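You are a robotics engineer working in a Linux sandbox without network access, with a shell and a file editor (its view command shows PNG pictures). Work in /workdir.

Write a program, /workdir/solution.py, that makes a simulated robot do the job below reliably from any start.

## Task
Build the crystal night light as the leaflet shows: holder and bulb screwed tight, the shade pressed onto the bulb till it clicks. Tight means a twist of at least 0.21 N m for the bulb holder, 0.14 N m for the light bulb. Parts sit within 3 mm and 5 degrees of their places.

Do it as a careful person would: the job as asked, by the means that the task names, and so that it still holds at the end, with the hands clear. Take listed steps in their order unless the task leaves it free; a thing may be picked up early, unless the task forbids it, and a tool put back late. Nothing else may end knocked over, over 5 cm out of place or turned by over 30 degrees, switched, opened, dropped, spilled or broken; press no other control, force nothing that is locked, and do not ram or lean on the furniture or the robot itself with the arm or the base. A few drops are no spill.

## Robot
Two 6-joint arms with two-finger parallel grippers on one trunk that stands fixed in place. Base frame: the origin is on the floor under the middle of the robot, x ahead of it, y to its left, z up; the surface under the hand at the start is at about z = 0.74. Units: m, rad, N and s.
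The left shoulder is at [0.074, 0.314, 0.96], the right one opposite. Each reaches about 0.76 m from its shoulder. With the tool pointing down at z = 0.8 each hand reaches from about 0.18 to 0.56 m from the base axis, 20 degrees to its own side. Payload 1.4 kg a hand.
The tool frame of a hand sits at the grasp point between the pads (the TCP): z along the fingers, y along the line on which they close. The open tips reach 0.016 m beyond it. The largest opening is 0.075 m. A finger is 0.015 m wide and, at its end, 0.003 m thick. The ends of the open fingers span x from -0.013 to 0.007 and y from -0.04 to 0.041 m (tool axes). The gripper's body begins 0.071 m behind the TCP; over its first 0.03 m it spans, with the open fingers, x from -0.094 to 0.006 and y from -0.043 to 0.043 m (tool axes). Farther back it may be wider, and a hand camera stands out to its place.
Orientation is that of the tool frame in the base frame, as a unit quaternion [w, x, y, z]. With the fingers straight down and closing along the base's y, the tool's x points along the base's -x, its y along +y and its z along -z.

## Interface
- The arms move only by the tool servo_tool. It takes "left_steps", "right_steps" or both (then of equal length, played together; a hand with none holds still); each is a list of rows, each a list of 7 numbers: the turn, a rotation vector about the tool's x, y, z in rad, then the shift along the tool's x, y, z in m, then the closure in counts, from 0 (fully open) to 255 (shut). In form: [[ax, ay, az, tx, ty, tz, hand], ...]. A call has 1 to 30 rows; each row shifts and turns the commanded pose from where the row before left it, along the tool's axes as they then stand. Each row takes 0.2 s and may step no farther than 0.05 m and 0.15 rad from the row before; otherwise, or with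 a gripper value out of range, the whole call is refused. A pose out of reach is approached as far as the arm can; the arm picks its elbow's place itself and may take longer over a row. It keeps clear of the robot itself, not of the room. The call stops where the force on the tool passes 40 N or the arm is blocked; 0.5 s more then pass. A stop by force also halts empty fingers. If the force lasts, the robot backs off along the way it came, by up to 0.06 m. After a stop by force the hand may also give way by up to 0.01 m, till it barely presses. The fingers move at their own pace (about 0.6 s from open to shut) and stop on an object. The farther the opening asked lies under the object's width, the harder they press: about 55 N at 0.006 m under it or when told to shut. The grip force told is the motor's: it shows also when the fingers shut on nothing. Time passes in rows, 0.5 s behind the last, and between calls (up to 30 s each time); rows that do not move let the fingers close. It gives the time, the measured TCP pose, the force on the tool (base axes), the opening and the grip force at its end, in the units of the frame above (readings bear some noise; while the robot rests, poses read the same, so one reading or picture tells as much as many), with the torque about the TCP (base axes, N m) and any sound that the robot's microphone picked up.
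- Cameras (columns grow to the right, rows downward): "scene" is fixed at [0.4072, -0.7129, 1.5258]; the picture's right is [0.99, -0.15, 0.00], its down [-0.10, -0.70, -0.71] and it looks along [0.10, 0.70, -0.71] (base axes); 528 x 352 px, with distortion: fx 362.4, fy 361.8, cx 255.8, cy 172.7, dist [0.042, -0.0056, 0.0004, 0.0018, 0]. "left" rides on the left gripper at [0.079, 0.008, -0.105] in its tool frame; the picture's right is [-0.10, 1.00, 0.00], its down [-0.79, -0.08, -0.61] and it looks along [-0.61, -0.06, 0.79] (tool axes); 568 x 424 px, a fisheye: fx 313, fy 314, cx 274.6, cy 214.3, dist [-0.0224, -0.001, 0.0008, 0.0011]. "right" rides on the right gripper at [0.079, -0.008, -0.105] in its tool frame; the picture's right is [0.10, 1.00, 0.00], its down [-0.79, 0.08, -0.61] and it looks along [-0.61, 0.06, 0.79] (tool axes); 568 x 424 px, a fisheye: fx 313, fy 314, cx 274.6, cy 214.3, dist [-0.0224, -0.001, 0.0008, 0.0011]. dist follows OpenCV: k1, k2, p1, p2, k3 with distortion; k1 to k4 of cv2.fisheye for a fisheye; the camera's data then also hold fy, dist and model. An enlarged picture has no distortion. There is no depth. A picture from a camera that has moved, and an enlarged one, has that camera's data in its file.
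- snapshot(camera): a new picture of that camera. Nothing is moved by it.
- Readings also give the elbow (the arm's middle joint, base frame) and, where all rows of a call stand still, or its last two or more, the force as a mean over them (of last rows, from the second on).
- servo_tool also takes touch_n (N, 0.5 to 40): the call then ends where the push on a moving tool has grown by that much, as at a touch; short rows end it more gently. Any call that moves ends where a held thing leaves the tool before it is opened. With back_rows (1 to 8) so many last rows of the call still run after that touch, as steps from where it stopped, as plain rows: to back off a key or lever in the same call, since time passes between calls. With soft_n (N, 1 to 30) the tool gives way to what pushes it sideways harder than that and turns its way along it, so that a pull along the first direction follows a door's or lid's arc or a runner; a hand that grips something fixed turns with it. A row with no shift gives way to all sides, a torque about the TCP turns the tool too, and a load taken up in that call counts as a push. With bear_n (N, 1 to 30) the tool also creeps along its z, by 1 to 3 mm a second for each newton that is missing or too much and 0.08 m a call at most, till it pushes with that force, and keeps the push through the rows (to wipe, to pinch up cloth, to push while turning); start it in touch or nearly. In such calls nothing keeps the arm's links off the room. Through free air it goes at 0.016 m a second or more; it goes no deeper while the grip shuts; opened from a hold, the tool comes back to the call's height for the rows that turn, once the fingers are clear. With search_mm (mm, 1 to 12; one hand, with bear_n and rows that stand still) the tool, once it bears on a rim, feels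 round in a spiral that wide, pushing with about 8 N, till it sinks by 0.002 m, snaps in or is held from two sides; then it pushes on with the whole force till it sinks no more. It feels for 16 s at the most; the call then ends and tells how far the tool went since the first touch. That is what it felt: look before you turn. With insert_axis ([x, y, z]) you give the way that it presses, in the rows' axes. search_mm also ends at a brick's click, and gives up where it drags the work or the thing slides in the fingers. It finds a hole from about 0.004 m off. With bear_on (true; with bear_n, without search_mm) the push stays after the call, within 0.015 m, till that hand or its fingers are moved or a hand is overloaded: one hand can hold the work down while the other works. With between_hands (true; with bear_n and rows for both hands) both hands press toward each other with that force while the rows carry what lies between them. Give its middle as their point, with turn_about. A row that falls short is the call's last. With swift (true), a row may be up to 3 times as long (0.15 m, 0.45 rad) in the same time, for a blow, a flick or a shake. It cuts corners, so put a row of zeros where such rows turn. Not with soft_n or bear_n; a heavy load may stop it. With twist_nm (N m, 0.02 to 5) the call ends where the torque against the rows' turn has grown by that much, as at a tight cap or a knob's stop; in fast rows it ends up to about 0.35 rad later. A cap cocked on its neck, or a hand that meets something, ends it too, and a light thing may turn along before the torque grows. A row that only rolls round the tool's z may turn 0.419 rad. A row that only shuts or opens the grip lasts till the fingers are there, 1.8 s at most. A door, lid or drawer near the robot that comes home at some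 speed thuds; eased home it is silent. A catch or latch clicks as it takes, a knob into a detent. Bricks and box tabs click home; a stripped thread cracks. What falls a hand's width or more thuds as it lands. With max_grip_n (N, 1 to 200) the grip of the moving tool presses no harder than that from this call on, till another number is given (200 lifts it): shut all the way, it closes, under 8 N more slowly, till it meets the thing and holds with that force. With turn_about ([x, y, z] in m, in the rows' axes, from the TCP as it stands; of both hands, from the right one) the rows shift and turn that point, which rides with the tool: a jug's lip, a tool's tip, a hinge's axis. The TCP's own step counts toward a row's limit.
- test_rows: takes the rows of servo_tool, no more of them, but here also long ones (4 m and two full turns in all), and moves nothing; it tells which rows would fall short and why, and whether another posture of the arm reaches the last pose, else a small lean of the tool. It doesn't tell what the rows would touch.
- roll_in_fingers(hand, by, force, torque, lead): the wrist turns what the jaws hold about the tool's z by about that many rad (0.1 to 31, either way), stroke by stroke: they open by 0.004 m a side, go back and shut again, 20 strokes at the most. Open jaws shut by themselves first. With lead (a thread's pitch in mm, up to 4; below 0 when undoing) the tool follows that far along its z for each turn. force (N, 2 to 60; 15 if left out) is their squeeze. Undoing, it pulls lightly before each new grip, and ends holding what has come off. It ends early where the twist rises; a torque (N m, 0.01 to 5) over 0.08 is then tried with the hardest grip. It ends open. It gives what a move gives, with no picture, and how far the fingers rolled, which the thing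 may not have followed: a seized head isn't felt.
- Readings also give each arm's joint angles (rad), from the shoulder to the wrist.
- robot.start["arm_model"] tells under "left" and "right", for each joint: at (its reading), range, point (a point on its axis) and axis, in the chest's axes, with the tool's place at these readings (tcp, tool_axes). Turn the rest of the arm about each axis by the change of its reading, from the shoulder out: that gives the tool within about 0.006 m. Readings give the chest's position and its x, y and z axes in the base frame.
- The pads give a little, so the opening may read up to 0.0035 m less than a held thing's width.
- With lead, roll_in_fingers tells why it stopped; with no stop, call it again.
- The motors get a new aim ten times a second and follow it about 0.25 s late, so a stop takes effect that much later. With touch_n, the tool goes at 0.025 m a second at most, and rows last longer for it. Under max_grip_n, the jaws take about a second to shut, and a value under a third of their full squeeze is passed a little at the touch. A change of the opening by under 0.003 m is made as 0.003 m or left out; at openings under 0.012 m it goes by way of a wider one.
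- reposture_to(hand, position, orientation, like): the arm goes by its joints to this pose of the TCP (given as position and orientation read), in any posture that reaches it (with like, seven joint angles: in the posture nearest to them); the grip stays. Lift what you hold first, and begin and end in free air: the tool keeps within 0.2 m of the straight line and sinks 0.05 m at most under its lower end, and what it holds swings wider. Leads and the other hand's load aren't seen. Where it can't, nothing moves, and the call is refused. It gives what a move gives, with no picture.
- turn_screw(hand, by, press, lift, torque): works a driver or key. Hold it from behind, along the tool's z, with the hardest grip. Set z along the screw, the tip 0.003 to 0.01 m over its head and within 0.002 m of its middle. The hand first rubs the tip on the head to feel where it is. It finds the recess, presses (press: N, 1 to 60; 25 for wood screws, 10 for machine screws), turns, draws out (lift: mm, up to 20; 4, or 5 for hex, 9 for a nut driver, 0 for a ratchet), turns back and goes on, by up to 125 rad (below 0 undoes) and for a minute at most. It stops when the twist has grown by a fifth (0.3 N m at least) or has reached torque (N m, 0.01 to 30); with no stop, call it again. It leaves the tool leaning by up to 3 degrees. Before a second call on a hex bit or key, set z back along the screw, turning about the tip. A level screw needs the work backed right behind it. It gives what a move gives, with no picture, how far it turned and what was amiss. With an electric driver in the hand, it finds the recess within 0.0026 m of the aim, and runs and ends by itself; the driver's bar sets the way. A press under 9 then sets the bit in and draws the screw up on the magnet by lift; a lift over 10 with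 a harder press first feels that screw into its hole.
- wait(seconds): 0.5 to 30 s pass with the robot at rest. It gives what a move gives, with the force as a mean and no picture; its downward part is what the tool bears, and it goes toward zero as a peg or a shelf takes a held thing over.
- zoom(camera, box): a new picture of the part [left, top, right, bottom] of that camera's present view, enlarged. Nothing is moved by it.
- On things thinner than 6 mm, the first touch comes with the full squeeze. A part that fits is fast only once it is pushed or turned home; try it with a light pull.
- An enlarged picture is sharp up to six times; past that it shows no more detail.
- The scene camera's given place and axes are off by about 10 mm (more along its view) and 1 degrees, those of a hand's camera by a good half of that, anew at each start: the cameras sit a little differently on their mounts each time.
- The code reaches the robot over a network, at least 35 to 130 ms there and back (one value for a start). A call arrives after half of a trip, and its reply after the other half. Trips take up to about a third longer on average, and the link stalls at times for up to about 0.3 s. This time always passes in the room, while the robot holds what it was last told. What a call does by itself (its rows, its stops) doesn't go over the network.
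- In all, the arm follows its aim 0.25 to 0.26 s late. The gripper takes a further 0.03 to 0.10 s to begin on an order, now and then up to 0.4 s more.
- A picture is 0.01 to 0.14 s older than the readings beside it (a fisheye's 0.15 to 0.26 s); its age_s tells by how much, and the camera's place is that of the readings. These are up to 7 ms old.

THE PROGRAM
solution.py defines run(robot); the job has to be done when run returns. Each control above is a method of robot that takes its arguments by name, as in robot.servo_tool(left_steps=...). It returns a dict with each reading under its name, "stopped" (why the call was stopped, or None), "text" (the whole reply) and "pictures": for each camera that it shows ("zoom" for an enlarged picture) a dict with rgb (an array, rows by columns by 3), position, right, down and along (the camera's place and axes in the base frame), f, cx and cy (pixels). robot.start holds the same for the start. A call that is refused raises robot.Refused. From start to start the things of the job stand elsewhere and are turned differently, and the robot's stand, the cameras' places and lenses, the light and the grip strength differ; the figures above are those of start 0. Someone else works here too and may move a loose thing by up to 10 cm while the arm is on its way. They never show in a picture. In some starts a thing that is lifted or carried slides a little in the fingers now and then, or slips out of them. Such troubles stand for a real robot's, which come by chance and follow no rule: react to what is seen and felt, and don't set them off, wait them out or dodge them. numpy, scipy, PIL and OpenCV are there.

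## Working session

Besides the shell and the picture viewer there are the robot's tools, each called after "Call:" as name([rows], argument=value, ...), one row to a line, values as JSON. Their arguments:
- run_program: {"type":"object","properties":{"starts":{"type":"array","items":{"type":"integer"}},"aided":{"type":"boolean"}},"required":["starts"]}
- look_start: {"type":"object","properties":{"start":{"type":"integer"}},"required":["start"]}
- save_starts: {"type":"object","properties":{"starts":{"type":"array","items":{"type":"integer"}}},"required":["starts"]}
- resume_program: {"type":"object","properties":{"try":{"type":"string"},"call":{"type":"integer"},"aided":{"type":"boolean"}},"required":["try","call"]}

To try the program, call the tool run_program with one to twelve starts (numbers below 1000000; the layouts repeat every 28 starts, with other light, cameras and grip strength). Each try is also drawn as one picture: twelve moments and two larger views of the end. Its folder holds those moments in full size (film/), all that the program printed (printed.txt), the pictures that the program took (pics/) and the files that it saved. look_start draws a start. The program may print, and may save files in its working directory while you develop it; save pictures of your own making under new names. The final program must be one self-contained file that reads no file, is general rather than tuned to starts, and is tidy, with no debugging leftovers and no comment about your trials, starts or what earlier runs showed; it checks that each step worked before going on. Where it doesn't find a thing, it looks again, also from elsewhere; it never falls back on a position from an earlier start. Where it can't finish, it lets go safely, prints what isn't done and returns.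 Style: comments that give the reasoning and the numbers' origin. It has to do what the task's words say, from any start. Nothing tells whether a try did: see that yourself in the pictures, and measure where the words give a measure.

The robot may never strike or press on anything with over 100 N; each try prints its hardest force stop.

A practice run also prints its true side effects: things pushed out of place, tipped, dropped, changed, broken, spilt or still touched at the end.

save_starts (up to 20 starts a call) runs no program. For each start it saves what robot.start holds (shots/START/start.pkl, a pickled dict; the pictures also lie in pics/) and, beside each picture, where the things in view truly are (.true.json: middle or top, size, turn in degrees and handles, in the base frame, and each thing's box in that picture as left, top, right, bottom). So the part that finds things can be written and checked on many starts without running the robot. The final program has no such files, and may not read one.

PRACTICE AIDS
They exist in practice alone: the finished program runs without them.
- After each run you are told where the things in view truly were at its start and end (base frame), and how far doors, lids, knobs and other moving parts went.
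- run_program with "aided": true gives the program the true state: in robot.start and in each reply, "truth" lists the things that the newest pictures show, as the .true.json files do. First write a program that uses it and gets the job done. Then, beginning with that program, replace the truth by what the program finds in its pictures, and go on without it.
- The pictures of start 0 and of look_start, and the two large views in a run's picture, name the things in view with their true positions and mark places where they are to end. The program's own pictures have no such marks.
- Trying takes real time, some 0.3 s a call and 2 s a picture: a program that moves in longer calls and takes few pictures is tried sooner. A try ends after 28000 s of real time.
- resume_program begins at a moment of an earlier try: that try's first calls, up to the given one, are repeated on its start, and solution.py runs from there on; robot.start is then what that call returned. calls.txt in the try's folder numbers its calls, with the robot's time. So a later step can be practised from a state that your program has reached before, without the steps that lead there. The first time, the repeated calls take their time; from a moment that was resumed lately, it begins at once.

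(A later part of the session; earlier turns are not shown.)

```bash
            # by less than 20 degrees; two such in a row rule out a stop by the joints' friction.
            firm, reach = 0, min(0.45, (first - last) / 2)
            for _ in range(16):
                turned = stroke(middle + reach, middle - reach, thread.force, thread.twist, 0.04)
                firm = firm + 1 if turned is not None and turned < 20 * DEG else 0
                if firm == 2:
                    return
            raise Trouble("the %s doesn't get tight" % shape.name)
        finally:
            arm.relax()
            arm.grip(grip.width + 0.018)
            p, rot = arm.pose()
            arm.line(p + 0.03 * UP, rot, 0.015)

    def screw_in(self, shape):
        """Puts the holder or the bulb on and screws it tight."""
        if not self.knows(FOOT):
            self.locate(FOOT)
        if shape not in self.lamp and (self.knows(shape) or not self.seen_on_lamp(self.right, shape, THREADS[shape].travel + 0.001)):
            self.left.park()
            self.fetch(self.right, shape, lambda hold: self.first_turn(hold)[0])
            self.left.park()
            self.set_on()
        self.right.park()
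        self.steady()
        self.screw(self.room.things[shape])
        self.release_lamp()


E
cat > src/k_shade.py <<'E'
# ----------------------------------------------------------------------------------------------
# The shade
# ----------------------------------------------------------------------------------------------
def press_leads(q, side):
    """How far each joint's command has to lead it: to take up its friction, and for each newton downward."""
    each = jacobian(q, side).T @ [0, 0, -1, 0, 0, 0] / STIFFNESS
    return 0.8 * np.clip(each * STIFFNESS * 50, -1, 1) * friction_lag(q), each


def most_force(q, side):
    """How hard the arm can press down in that posture (N), short of its 40 N stop."""
    forces, (slack, each) = np.arange(1, 39), press_leads(q, side)
    lead = slack + forces[:, None] * each
    return int(np.sum((np.abs(lead).max(1) < MOST_LEAD) & (joint_room(q + lead) > 0.015)))


class Shader(Screwer):
    def way_to_press(self, arm, hold, lift):
        """The cost of pressing the shade on in that hold, from that far over its place, and the best heading."""
        place, best = np.r_[self.room.things[FOOT].centre[:2], TABLE + HEIGHTS[SHADE]], (np.inf, 0)
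        for aside in np.arange(-50, 51, 10) * DEG:
            p, rot = upright(hold, place, arm.heading(place) + aside)
            q = arm.cal.joints(np.array([p, p + lift * UP]), rot)
            if joint_room(q).min() > 0.06 and lean_of(hold.axis) < 80 * DEG:
                cost = (38 - most_force(q[0], arm.side)) / 8 + 3 * over_by(0.15, joint_room(q).min()) + 0.3 * abs(aside)
                best = min(best, (cost, arm.heading(place) + aside))
        return best

    def stand_by(self, arm):
        """Takes a camera to where it sees the holder and the shade over it, from the side and 0.29 m away."""
        place = np.r_[self.room.things[FOOT].centre[:2], 1.02]
        arm.closure = closure_for(WIDEST)
        for aside in np.array([-20, 0, -40, 20]) * DEG * MIRROR[arm.side][1]:
            yaw = arm.heading(place) + aside
            if self.visit(arm, place - 0.17 * leaning(np.pi / 2, yaw), attitude(yaw, 78 * DEG)):
                return
        raise Trouble("the lamp can't be seen from the side")

    def shade_offset(self, arm, centre, axis, doubt):
        """How far the shade, about at that pose, is from its place on the lamp as that camera sees it; its axis."""
        holder = self.room.things[HOLDER]
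        self.measure(arm, holder, 0.012, 0.4)
        view = arm.zoom(centre, SHADE.size + doubt)
        fit = self.match(view, SHADE, centre, [axis], doubt)
        offset = fit.centre - holder.centre - (HEIGHTS[SHADE] - HEIGHTS[HOLDER]) * UP
        self.show(view, [fit], "shade", offset * 1000, fit.axis[:2] / DEG)
        self.truth(SHADE, BULB)
        if fit.score < 0.45:
            raise Trouble("the shade is not seen over the lamp")
        return offset, fit.axis

    def clicked(self):
        return any(word in self.right.heard for word in ("snap", "click"))

    def press(self, arm, hold):
        """Presses straight down with the gripped shade, harder and harder, till it clicks."""
        arm.grip(0, 60)
        (p0, rot0), jac = arm.pose(), jacobian(arm.q, arm.side)
        rot0 = swing(rot0 @ hold.axis, UP) @ rot0
        (slack, each), most = press_leads(arm.q, arm.side), most_force(arm.q, arm.side)
        base = arm.q + slack
        for force in [2, 4] + list(np.linspace(4, most, 2 + most // 3)[1:]):
            if self.clicked():
                break
            # The springs aren't known exactly, so whatever the hand strays is taken off the next command.
            p, rot = arm.pose()
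            base = base + 0.7 * np.linalg.solve(jac, np.r_[flat(p0 - p), rotvec(rot0 @ rot.T)])
            going = arm.send(list(np.linspace(arm.command, base + force * each, 4)[1:]), rest=2, may_stop=True)
            self.say("  press", force, going, (arm.pose()[0] - p0) * 1000, rotvec(rot0 @ arm.pose()[1].T) / DEG, arm.reply[arm.side + "_contact_force"], self.right.heard)
            if not going or norm(arm.pose()[0] - p0) > 0.015:
                break
        self.truth(SHADE, BULB)
        arm.relax()

    def lift_off(self, arm):
        arm.held = None
        arm.grip(GRIPS[SHADE].opening + 0.006)
        p, rot = arm.pose()
        arm.line(p + 0.025 * UP, rot, 0.012)

    def lower_shade(self):
        """Lowers the shade in the right hand onto the bulb, guided by the left camera, and presses it on."""
        arm, hold = self.right, self.right.held
        cost, yaw = self.way_to_press(arm, hold, 0.072)
        if not np.isfinite(cost):
            raise Trouble("the shade sits badly in the fingers")
        self.stand_by(self.left)
        place = self.room.things[HOLDER].centre + (HEIGHTS[SHADE] - HEIGHTS[HOLDER]) * UP

        def over(height):
            return upright(hold, place + height * UP, yaw)

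        arm.travel(arm.reach(*over(0.072)), rest=2)  # its rim clears the bulb from 0.056 m up
        for height, doubt in ((0.066, 0.016), (0.034, 0.006), (0.012, 0.004)):
            arm.line(*over(height), 0.012)
            arm.settle(*over(height), hold.centre, 0.0012, 0.003, 0.015, 5)
            self.check_hold(arm)
            p, rot = arm.pose()
            near = self.room.things[HOLDER].centre + (HEIGHTS[SHADE] - HEIGHTS[HOLDER]) * UP + p + rot @ hold.centre - place
            place = p + rot @ hold.centre - self.shade_offset(self.left, near, rot @ hold.axis, doubt)[0]
        # The clip meets the bulb 2 to 4 mm over its place; from then on the hand stays behind.
        for height in np.arange(0.008, -0.005, -0.002):
            arm.settle(*over(height), hold.centre, 0.001, 0.0012, 0.015, 4)
            self.say("  lower", height, (arm.pose()[0] - over(height)[0]) * 1000)
            if arm.pose()[0][2] - over(height)[0][2] > 0.003:
                break
        self.truth(SHADE, BULB)
        try:
            self.press(arm, hold)
        finally:
            hold.thing.centre, hold.thing.axis, hold.thing.score = place, UP, 0
            self.lift_off(arm)

    def press_again(self):
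        """Takes the shade on the lamp by its finial anew, with the arm and the posture that press hardest."""
        shade, options = self.room.things[SHADE], []
        for arm, lean in product((self.right, self.left), range(20, 51, 3)):
            hold = hold_at(shade, lean * DEG, GRIPS[SHADE].place, SEATS[1])
            options.append((*self.way_to_press(arm, hold, 0.026), arm, hold))
        cost, yaw, arm, hold = min(options, key=lambda option: option[0])
        self.say("press again", arm.side, cost, lean_of(hold.axis) / DEG)
        if not np.isfinite(cost):
            raise Trouble("no hand reaches the top of the shade")
        arm.other.park()
        arm.closure = closure_for(GRIPS[SHADE].opening + 0.012)
        arm.travel(arm.reach(*upright(hold, shade.centre + 0.026 * UP, yaw)), rest=2)
        for height, doubt in ((0.012, 0.012), (0.0, 0.004)):
            self.measure(arm, shade, doubt, 0.45)
            arm.line(*upright(hold, shade.centre + height * UP, yaw), 0.008)
        arm.settle(*upright(hold, shade.centre, yaw), SEATS[1], 0.001, 0.002, 0.02, 5)
        try:
            self.press(arm, hold)
        finally:
            self.lift_off(arm)
        arm.park()

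    def fit_shade(self):
        """Puts the shade on the bulb and presses it till it clicks."""
        if not self.knows(FOOT):
            self.locate(FOOT)
        if SHADE in self.lamp:
            self.press_again()
        elif self.knows(SHADE) or not self.seen_on_lamp(self.left, SHADE, 0.006):
            self.left.park()
            self.fetch(self.right, SHADE, lambda hold: self.way_to_press(self.right, hold, 0.072)[0])
            self.right.heard = ""
            self.lower_shade()
            if not self.seen_on_lamp(self.left, SHADE, 0.006):
                raise Lost(SHADE)
        if not self.clicked():
            raise Trouble("the shade has not clicked")
        self.stand_by(self.left)
        offset, axis = self.shade_offset(self.left, self.room.things[SHADE].centre, UP, 0.008)
        if norm(offset) > 0.005 or angle(axis, UP) > 5 * DEG:
            raise Trouble("the shade is not square on the bulb")


E
cat > src/l_job.py <<'E'
# ----------------------------------------------------------------------------------------------
# The whole job
# ----------------------------------------------------------------------------------------------
class Job(Shader):
    def recover(self, trouble):
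        """After a step has gone wrong: empty fingers open and back off, and a lost thing is given up."""
        if isinstance(trouble, Lost) and trouble.shape in self.room.things:
            self.room.things[trouble.shape].score = 0
        self.release_lamp()
        for arm in (self.left, self.right):
            if not arm.held and arm.clearance(arm.q) < 0.015:
                arm.relax()
                arm.grip(min(WIDEST, arm.opening + 0.02))
                p, rot = arm.pose()
                arm.line(p - 0.025 * rot[:, 2] + 0.01 * UP, rot, 0.012)

    def attempt(self, step, *arguments):
        """Runs a step till it has worked; gives None, or what went wrong in the end."""
        trouble = None
        for _ in range(7):
            try:
                if trouble:
                    last, trouble = trouble, None
                    self.recover(last)
                step(*arguments)
                return None
            except (Trouble, self.robot.Refused) as error:
                self.say("TROUBLE", error)
                trouble = error
        return trouble

    def map_table(self, arm):
        arm.other.park()
        self.survey(arm)

    def clear_hands(self):
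        self.recover(None)
        for arm in (self.left, self.right):
            if arm.held:
                self.set_aside(arm)
        for arm in (self.left, self.right):
            arm.park()

    def build(self):
        steps = [("find the parts on the right", self.survey, self.right),
                 ("find the parts on the left", self.map_table, self.left)]
        steps += [("put the %s on the rod" % shape.name, self.stack, shape) for shape in STACK]
        steps += [("screw the %s tight" % shape.name, self.screw_in, shape) for shape in THREADS]
        steps += [("press the shade on", self.fit_shade)]
        for n, (_, *step) in enumerate(steps):
            self.checkpoint(n)
            trouble = self.attempt(*step)
            if trouble:
                print("Stopped, because %s. Not done: %s." % (trouble, "; ".join(name for name, *_ in steps[n:])))
                break
        trouble = self.attempt(self.clear_hands)
        if trouble:
            print("The hands are not clear, because %s." % trouble)


E
sed -i 's/^import cv2$/from itertools import chain, product\n\nimport cv2/' src/a_geo.py
python3 - <<'E'
def sub(path,a,b):
    s=open(path).read();assert s.count(a)==1,(path,a,s.count(a));open(path,'w').write(s.replace(a,b))
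sub('/workdir/src/f_arm.py','''    def zoom(self, centre, radius):''','''    def sees(self, point):
        """Whether a point is near and in the part of the picture that the hand leaves free."""
        p, rot = self.pose()
        sight = rot.T @ (point - p) - self.cal.eye
        return norm(sight) < 0.35 and angle(sight, CLEAR_SIGHT) < 22 * DEG

    def zoom(self, centre, radius):''')
sub('/workdir/src/ga_map.py','''CLEAR_SIGHT = leaning(17 * DEG, np.pi)  # the middle of the camera's view past its fingers (tool axes)
''','')
sub('/workdir/src/f_arm.py','''WIDEST = 0.075
''','''WIDEST = 0.075
CLEAR_SIGHT = leaning(17 * DEG, np.pi)  # the middle of the camera's view past its fingers (tool axes)
''')
E
cat > src/x2.py <<'E'
# ---- development harness ----
import pickle,time,traceback,io
np.set_printoptions(precision=1,suppress=True,linewidth=200)
F=open('log.txt','w');DATA=open('data.pkl','wb');MOVES=[];COUNT=[0,0]
SH={s.name:s for s in LOOKS}
def fmt(w): return '%.4g'%w if isinstance(w,(float,np.floating)) else str(w)
class Counted:
    def __init__(s,r): s.r=r;s.start=r.start;s.Refused=r.Refused;s.last=r.start;s.seen={}
    def __getattr__(s,k):
        f=getattr(s.r,k)
        def g(**a):
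            COUNT[0]+=1;r=f(**a)
            if 'time' in r: s.last=r
            if r.get('truth'): s.seen=r['truth']
            return r
        return g
class P(pickle.Pickler):
    def persistent_id(s,o): return o.name if isinstance(o,Shape) else 'robot' if isinstance(o,Counted) else None
class Dev(Job):
    first=0
    def say(s,*w): print('%.0f'%s.robot.last['time'],*map(fmt,w),file=F,flush=True)
    def truth(s,*shapes):
        T=[t for t in s.robot.seen if SH.get(t['name']) in shapes]
        if T: s.say('   TRUTH',*['%s %s t%d y%d;'%(t['name'][-6:],np.round(np.array(t['centre'])*1000).astype(int),t['tilt'],t['yaw']) for t in T])
    def show(s,v,fits,*w,quiet=False):
        n=COUNT[1];COUNT[1]+=1;quiet or s.say('#%d'%n,*[f.shape.name[-6:]+' %.2f/%.2f'%(f.score,f.shown) for f in fits[:3]],*w)
        im=np.clip(v.rgb,0,255).astype(np.uint8).copy()
        pickle.dump((n,w[0] if w else '',cv2.imencode('.jpg',im,[1,97])[1],dict(f=v.f,c=v.c,k=v.k,eye=v.eye,axes=v.axes,q=v.q,tool=v.tool,opening=v.opening,screens=[(t.shape.name,t.centre,t.axis) for t in v.screens]),[(f.shape.name,f.centre,f.axis,f.score) for f in fits]),DATA);DATA.flush()
        for f,col in zip(fits,[(255,0,0),(0,255,0),(0,255,255),(255,0,255)]*9):
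            for p in v.lines(f.shape,f.centre,f.axis,7/v.scale(f.centre))[3]:
                if np.abs(p).max()<5000: cv2.circle(im,tuple(int(x) for x in np.round(p*16)),14,col,-1,cv2.LINE_AA,4)
        cv2.putText(im,'%d %s %s'%(n,w[0] if w else '',' '.join('%.2f'%f.score for f in fits[:3])),(5,24),0,.8,(255,255,0),2,cv2.LINE_AA)
        cv2.imwrite('d%03d.jpg'%n,im[...,::-1],[1,80])
    def peek(s,arm,tag,c=None,r=.06): s.show(arm.snapshot() if c is None else arm.zoom(c,r),[],tag)
    def checkpoint(s,n):
        s.say('##### STEP',n,'call',COUNT[0],'cpu %.0f'%time.process_time())
        with open('state%s.pkl'%n,'wb') as f: P(f).dump({k:v for k,v in s.__dict__.items()})
    def attempt(s,step,*a):
        s.skip=getattr(s,'skip',0)-1
        return None if s.skip>=0 else super().attempt(step,*a)
    def restore(s,path,skip=0):
        robot=s.robot
        class U(pickle.Unpickler):
            def persistent_load(u,k): return robot if k=='robot' else SH[k]
            def find_class(u,m,k): return globals()[k] if k in globals() and 'numpy' not in m else super().find_class(m,k)
        s.__dict__.update(U(open('/workdir/runs/'+path+'.pkl','rb')).load());s.skip=skip;r=robot.start
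        for a in (s.left,s.right):
            k=a.side+'_';q=a.q;a.read(robot.reposture_to(hand=a.side,position=list(r[k+'position']),orientation=list(r[k+'orientation']),like=list(r[k+'joint angles'])));a.command=np.delete(r[k+'joint angles'],2);s.say('resync',(a.q-q)*1000)
_send=Arm.send
def send(s,commands,rest=1,**o):
    q0,c0=s.q,s.command
    try: ok=False;ok=_send(s,commands,rest,**o)
    finally:
        MOVES.append(dict(side=s.side,t=s.reply['time'],q0=q0,c0=c0,q=s.q,c=s.command,n=len(commands),rest=rest,ok=ok,held=s.held is not None,F=s.reply[s.side+'_contact_force'],T=s.reply[s.side+'_torque']))
        if not ok and 'twist' not in str(s.reply['stopped']): print('  STOP',s.reply['stopped'] or [k+':'+str(v)[:200] for k,v in s.reply.items() if 'reach' in k],file=F,flush=True)
        if s.reply.get('heard'): print('  HEARD',s.reply['heard'],file=F,flush=True)
    return ok
Arm.send=send
import sys as _sys,types as _types
if __name__ not in _sys.modules or _sys.modules[__name__].__dict__ is not globals():
    _m=_types.ModuleType('devsol');_sys.modules['devsol']=_m
    for _k,_v in list(globals().items()):
        if isinstance(_v,type) and _v.__module__==__name__: _v.__module__='devsol';setattr(_m,_k,_v)
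def run(robot):
    if 'left' not in robot.start.get('pictures',{}): robot.start['pictures']={k:robot.snapshot(camera=k)['pictures'][k] for k in ('left','right')}
    j=Dev(Counted(robot))
    try: experiment(j)
    except Exception: print(traceback.format_exc()[-1800:],file=F,flush=True);print('CRASH')
    j.say('END',[s.name[-6:] for s in j.lamp],'cpu %.0f'%time.process_time())
    pickle.dump(MOVES,open('moves.pkl','wb'))
E
echo 'def experiment(j): j.build()' > src/e0.py; ./mk.sh e0; python3 -m pyflakes solution.py 2>&1 | head; cp solution.py v/s.py
```

```text
python3.13: No module named pyflakes
```

```bash
cd /workdir && ls && cat mk.sh && wc -l src/*.py && cat src/a_geo.py src/b_shapes.py
```

```text
__pycache__
an1.py
an2.py
an3.py
an4.py
an5.py
an6.py
dev.py
kin.py
kin0.py
mk.sh
mont.py
old
pics
reach.py
runs
shots
solution.py
src
start0
t1.py
t10.py
t11.py
t12.py
t13.py
t14.py
t15.py
t16.py
t17.py
t18.py
t19.py
t2.py
t20.py
t21.py
t22.py
t23.py
t24.py
t25.py
t26.py
t27.py
t28.py
t29.py
t3.py
t30.py
t31.py
t32.py
t33.py
t4.py
t5.py
t6.py
t7.py
t8.py
t9.py
v
#!/bin/sh
export LC_ALL=C; cd /workdir; cat src/[a-w]*_*.py src/x2.py src/$1.py > solution.py; python3 -m py_compile solution.py
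    80 src/a_geo.py
   135 src/b_shapes.py
   206 src/c_view.py
   182 src/d_kin.py
     1 src/e0.py
     9 src/e1.py
    15 src/e10.py
     5 src/e11.py
    21 src/e12.py
    16 src/e13.py
    15 src/e14.py
    29 src/e15.py
     3 src/e16.py
    39 src/e17.py
    40 src/e18.py
    20 src/e19.py
    14 src/e2.py
    10 src/e20.py
    24 src/e21.py
    28 src/e3.py
    22 src/e4.py
    31 src/e5.py
    17 src/e6.py
    25 src/e7.py
     9 src/e8.py
    16 src/e9.py
    95 src/e_room.py
   329 src/f_arm.py
   110 src/g_eyes.py
   293 src/ga_map.py
   204 src/h_hands.py
   222 src/i_build.py
   215 src/j_screw.py
   157 src/k_shade.py
    60 src/l_job.py
    30 src/x0.py
    84 src/x1.py
    70 src/x2.py
  2881 total
from itertools import chain, product

import cv2
import numpy as np
from scipy.optimize import least_squares
from scipy.spatial.transform import Rotation

# ----------------------------------------------------------------------------------------------
# Geometry
# ----------------------------------------------------------------------------------------------
UP = np.array([0.0, 0.0, 1.0])
DEG = np.pi / 180


def norm(v):
    return float(np.sqrt(np.dot(v, v)))


def unit(v):
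    v = np.asarray(v, float)
    return v / (np.linalg.norm(v, axis=-1, keepdims=True) + 1e-12)


def cross(a, b):
    return np.array([a[1] * b[2] - a[2] * b[1], a[2] * b[0] - a[0] * b[2], a[0] * b[1] - a[1] * b[0]])


def turn(v):
    """Rotation matrix of a rotation vector."""
    t = norm(v)
    if t < 1e-12:
        return np.eye(3)
    x, y, z = np.asarray(v) / t
    k = np.array([[0, -z, y], [z, 0, -x], [-y, x, 0]])
    return np.eye(3) + np.sin(t) * k + (1 - np.cos(t)) * k @ k


def rotvec(m):
    return Rotation.from_matrix(m).as_rotvec()


def angle(a, b):
    return float(np.arctan2(norm(cross(a, b)), np.dot(a, b)))


def swing(a, b):
    """The smallest rotation that takes direction a to direction b."""
    return turn(unit(cross(a, b)) * angle(a, b))


def across(a):
    """Two unit vectors at right angles to a and to each other."""
    e = unit(cross(a, [1.0, 0, 0] if abs(a[0]) < 0.8 else [0, 1.0, 0]))
    return e, cross(a, e)


def leaning(tilt, azimuth):
    return np.array([np.sin(tilt) * np.cos(azimuth), np.sin(tilt) * np.sin(azimuth), np.cos(tilt)])


def tilted(tilts, step):
    """Axes at those tilts (degrees) in all directions, about step degrees apart."""
    return [leaning(t * DEG, a) for t in tilts
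            for a in np.linspace(0, 2 * np.pi, max(1, int(360 * np.sin(t * DEG) / step)), endpoint=False)]


def flat(v):
    return np.asarray(v) * [1.0, 1.0, 0.0]


def over_by(value, limit):
    """By how much a value exceeds a limit, or 0."""
    return np.maximum(value - limit, 0)


def nearest_rotation(m):
    u, _, v = np.linalg.svd(m)
    return u @ v


# ----------------------------------------------------------------------------------------------
# Shapes.  Every part is turned on a lathe, so a profile describes it: points (r, z) in mm from
# the middle of its height, running up the outside; z points up in the finished lamp.  A third
# number marks a corner that shows as a line even where it is not part of the silhouette (or,
# if negative, one that is not there at all).
# ----------------------------------------------------------------------------------------------
class Shape:
    def __init__(self, name, profile, size=None):
        self.name = name
        self.r, self.z = np.array([p[:2] for p in profile], float).T * 1e-3
        self.sharp = np.array([p[2] if len(p) > 2 else 0 for p in profile], float)
        self.radius, self.top, self.bottom = self.r.max(), self.z.max(), self.z.min()
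        self.reach = np.hypot(self.r, self.z).max()
        self.size = size or self.reach  # radius of what a close look has to take in

    def contains(self, r, z):
        """Whether points, given by radius and height, lie inside the profile (crossing count)."""
        r0, z0, r1, z1 = self.r, self.z, np.roll(self.r, -1), np.roll(self.z, -1)
        inside = np.zeros(r.shape, bool)
        for k in np.flatnonzero(z0 != z1):
            at = r0[k] + (z - z0[k]) * (r1[k] - r0[k]) / (z1[k] - z0[k])
            inside ^= ((z0[k] > z) != (z1[k] > z)) & (r < at)
        return inside

    def depth(self, axis):
        """How far the part reaches below its middle when its axis points that way."""
        return float(np.max(self.r * np.hypot(axis[0], axis[1]) - self.z * axis[2]))

    def hides(self, points, eye, centre, axis):
        """Whether the part lies on the way from each point to the eye."""
        way = unit(eye - points)
        rel = points - centre
        mid = -np.sum(rel * way, 1)
        t = np.maximum(mid[:, None] + self.reach * np.linspace(-1, 1, 25), 0.002)
        x = rel[:, None] + way[:, None] * t[..., None]
        z = x @ axis
        r = np.sqrt(np.maximum(np.sum(x * x, 2) - z * z, 0))
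        return (self.contains(r + 3e-4, z + 3e-4) & self.contains(r + 3e-4, z - 3e-4)).any(1)

    def outline(self, centre, axis, eye, step):
        """Points, tangents and weights of the lines that the part shows to an eye."""
        v = eye - centre
        h = v @ axis
        rho = norm(v - h * axis) + 1e-9
        e1 = (v - h * axis) / rho if rho > 1e-6 else across(axis)[0]
        e2 = cross(axis, e1)
        r, z = self.r, self.z
        nr, nz = np.roll(z, -1) - z, r - np.roll(r, -1)
        limit = nr * r - nz * (h - z)  # a face is seen where nr * rho * cos(phi) exceeds this

        # Circles: at sharp corners, and wherever a seen face borders on one that is turned away.
        count = np.where(r > 0, np.maximum(6, 2 * np.pi * r / step), 0).astype(int)
        k = np.repeat(np.arange(len(r)), count)
        phi = (np.arange(len(k)) - (np.cumsum(count) - count)[k] + 0.5) / count[k] * 2 * np.pi
        after = nr[k] * rho * np.cos(phi) > limit[k]
        before = nr[k - 1] * rho * np.cos(phi) > limit[k - 1]
        convex = (nr[k - 1] * nz[k] - nz[k - 1] * nr[k]) > 0
        weight = np.where(after & before, self.sharp[k], (after != before) & convex & (self.sharp[k] >= 0))
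        k, phi, weight = k[weight > 0], phi[weight > 0], weight[weight > 0]
        rr, zz, dr, dz, dphi = [r[k]], [z[k]], [0 * phi], [0 * phi], [1 + 0 * phi]
        phis, weights = [phi], [weight]

        # Straight silhouettes of the cones and cylinders.
        for k in np.flatnonzero((nr > 0) & (np.abs(limit) < nr * rho)):
            n = int(np.hypot(nr[k], nz[k]) / step + 0.7)
            s = np.tile((np.arange(n) + 0.5) / max(n, 1), 2)
            phis.append(np.repeat([1.0, -1.0], n) * np.arccos(limit[k] / (nr[k] * rho)))
            for values, new in ((rr, r[k] - s * nz[k]), (zz, z[k] + s * nr[k]), (dr, 0 * s - nz[k]),
                                (dz, 0 * s + nr[k]), (dphi, 0 * s), (weights, 0 * s + 1)):
                values.append(new)
        rr, zz, dr, dz, dphi, phi = (np.concatenate(a)[:, None] for a in (rr, zz, dr, dz, dphi, phis))
        out = np.cos(phi) * e1 + np.sin(phi) * e2
        points = centre + rr * out + zz * axis
        tangents = unit(dr * out + dz * axis + dphi * (np.cos(phi) * e2 - np.sin(phi) * e1))
        seen = ~self.hides(points, eye, centre, axis)
        return points[seen], tangents[seen], np.concatenate(weights)[seen]


class Fingertip:
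    """The outline of a finger's end as the hand's camera sees it, from the pad's near corner (mm)."""
    name, radius, reach = "fingertip", 0.02, 0.03
    CORNER = np.array([0.0056, 0, 0.016])
    LINE = np.array([(-19, 0, 0.35), (-7.3, 0, 13.5), (-4.7, 0, 16.1), (5.6, 0, 16), (6.2, 1, 15.6), (6.2, 1.9, 16.15),
                     (6.2, 2.76, 15.44), (6.2, 7.45, -11.1), (6.2, 9.8, -16.9)]) * 1e-3 - CORNER

    def __init__(self, rot, sign):
        self.line = self.LINE * [1, sign, 1] @ rot.T

    def outline(self, centre, axis, eye, step):
        counts = [int(norm(b - a) / step * 2) + 1 for a, b in zip(self.line, self.line[1:])]
        points = [np.linspace(a, b, 2 * n + 1)[1::2] for a, b, n in zip(self.line, self.line[1:], counts)]
        return centre + np.concatenate(points), np.repeat(unit(np.diff(self.line, axis=0)), counts, 0), np.ones(sum(counts))


def arc(radius, z, first, last, n):
    return [(radius * np.cos(a), z + radius * np.sin(a)) for a in np.linspace(first, last, n)]


def bored(outside):
    """Adds the 11 mm through hole, with its 1 mm chamfer at each end, to a profile."""
    lo, hi = outside[0][1], outside[-1][1]
    return [(5.5, lo + 1, 0.7), (6.5, lo, 0.5)] + outside + [(6.5, hi, 0.5), (5.5, hi - 1, 0.7)]


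def ball(radius, half):
    a = np.arcsin(half / radius)
    return bored(arc(radius, 0, -a, a, 17))


COLLAR = Shape("bronze collar", bored([(17, -6, 1), (17, 2, 0.7), (12, 6)]))
LARGE_BALL = Shape("large crystal ball", ball(23, 21))
BEAD = Shape("brass bead", bored([(9, -6), (12, -4, 0.7), (12, 4, 0.7), (9, 6)]))
SMALL_BALL = Shape("small crystal ball", ball(18.5, 16.5))
DISH = Shape("drip dish", bored([(11, -11), (34, -5.1), (34, -4.1, 1), (10.9, -8.4, 0.3), (10.9, 11, 1)]))
SLEEVE = Shape("candle sleeve", bored([(11, -18.8, 1), (11, 18.8, 1)]))
HOLDER = Shape("bulb holder", [(0, -9), (5.35, -9), (5.35, -17.9, 0.5), (6.35, -18.9, 0.5), (11, -18.9, 0.5),
                               (15, -14.9, 0.5), (15, 3.7, 0.7), (15, 18.9, 1), (8.2, 18.9, 0.3), (7.2, 17.9, 0.5),
                               (7.2, 9), (0, 9)])
BULB = Shape("light bulb", [(0, -35.1), (4.4, -35.1), (6.5, -30.8), (6.5, -19.7, 0.3), (7.9, -18.2), (10.9, -8.2)]
             + arc(20.9, 14.2, -46.5 * DEG, 90 * DEG, 17))
SHADE = Shape("small lampshade", [(0, -47), (61.5, -47), (60, -43, 1), (42.2, 25.7, 1), (40.2, 30, 1), (0, 30)])
# The foot's heights count from the table.
FOOT = Shape("night light foot", [(0, 0), (52, 0), (52, 9, 0.7), (46.3, 10.4, 0.5), (44.1, 16.5, 0.7), (15, 24),
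                                  (5, 24), (5, 194), (4, 196), (0, 196)], 0.055)
# The rod's upper end, from its tip: 12 mm of thread, then the plain shaft.
ROD = Shape("rod", [(0, -36), (5, -36, -1), (5, -11.9, 1), (4.9, -11.4), (4.9, -2.5), (3.95, 0, 1), (0, 0)], 0.02)
SHAFT = Shape("rod", [(0, -15), (5, -15, -1), (5, 15, -1), (0, 15)])
STACK = [COLLAR, LARGE_BALL, BEAD, SMALL_BALL, DISH, SLEEVE]  # in the leaflet's order
BALLS = (LARGE_BALL, SMALL_BALL)
# Heights over the table in the finished lamp (m): the rod's tip, and the middle of each part.
ROD_TOP = 0.196
HEIGHTS = {FOOT: 0.0, COLLAR: 0.030, LARGE_BALL: 0.057, BEAD: 0.084, SMALL_BALL: 0.1065, DISH: 0.134,
           SLEEVE: 0.1638, HOLDER: 0.202, BULB: 0.240, SHADE: 0.266}
```

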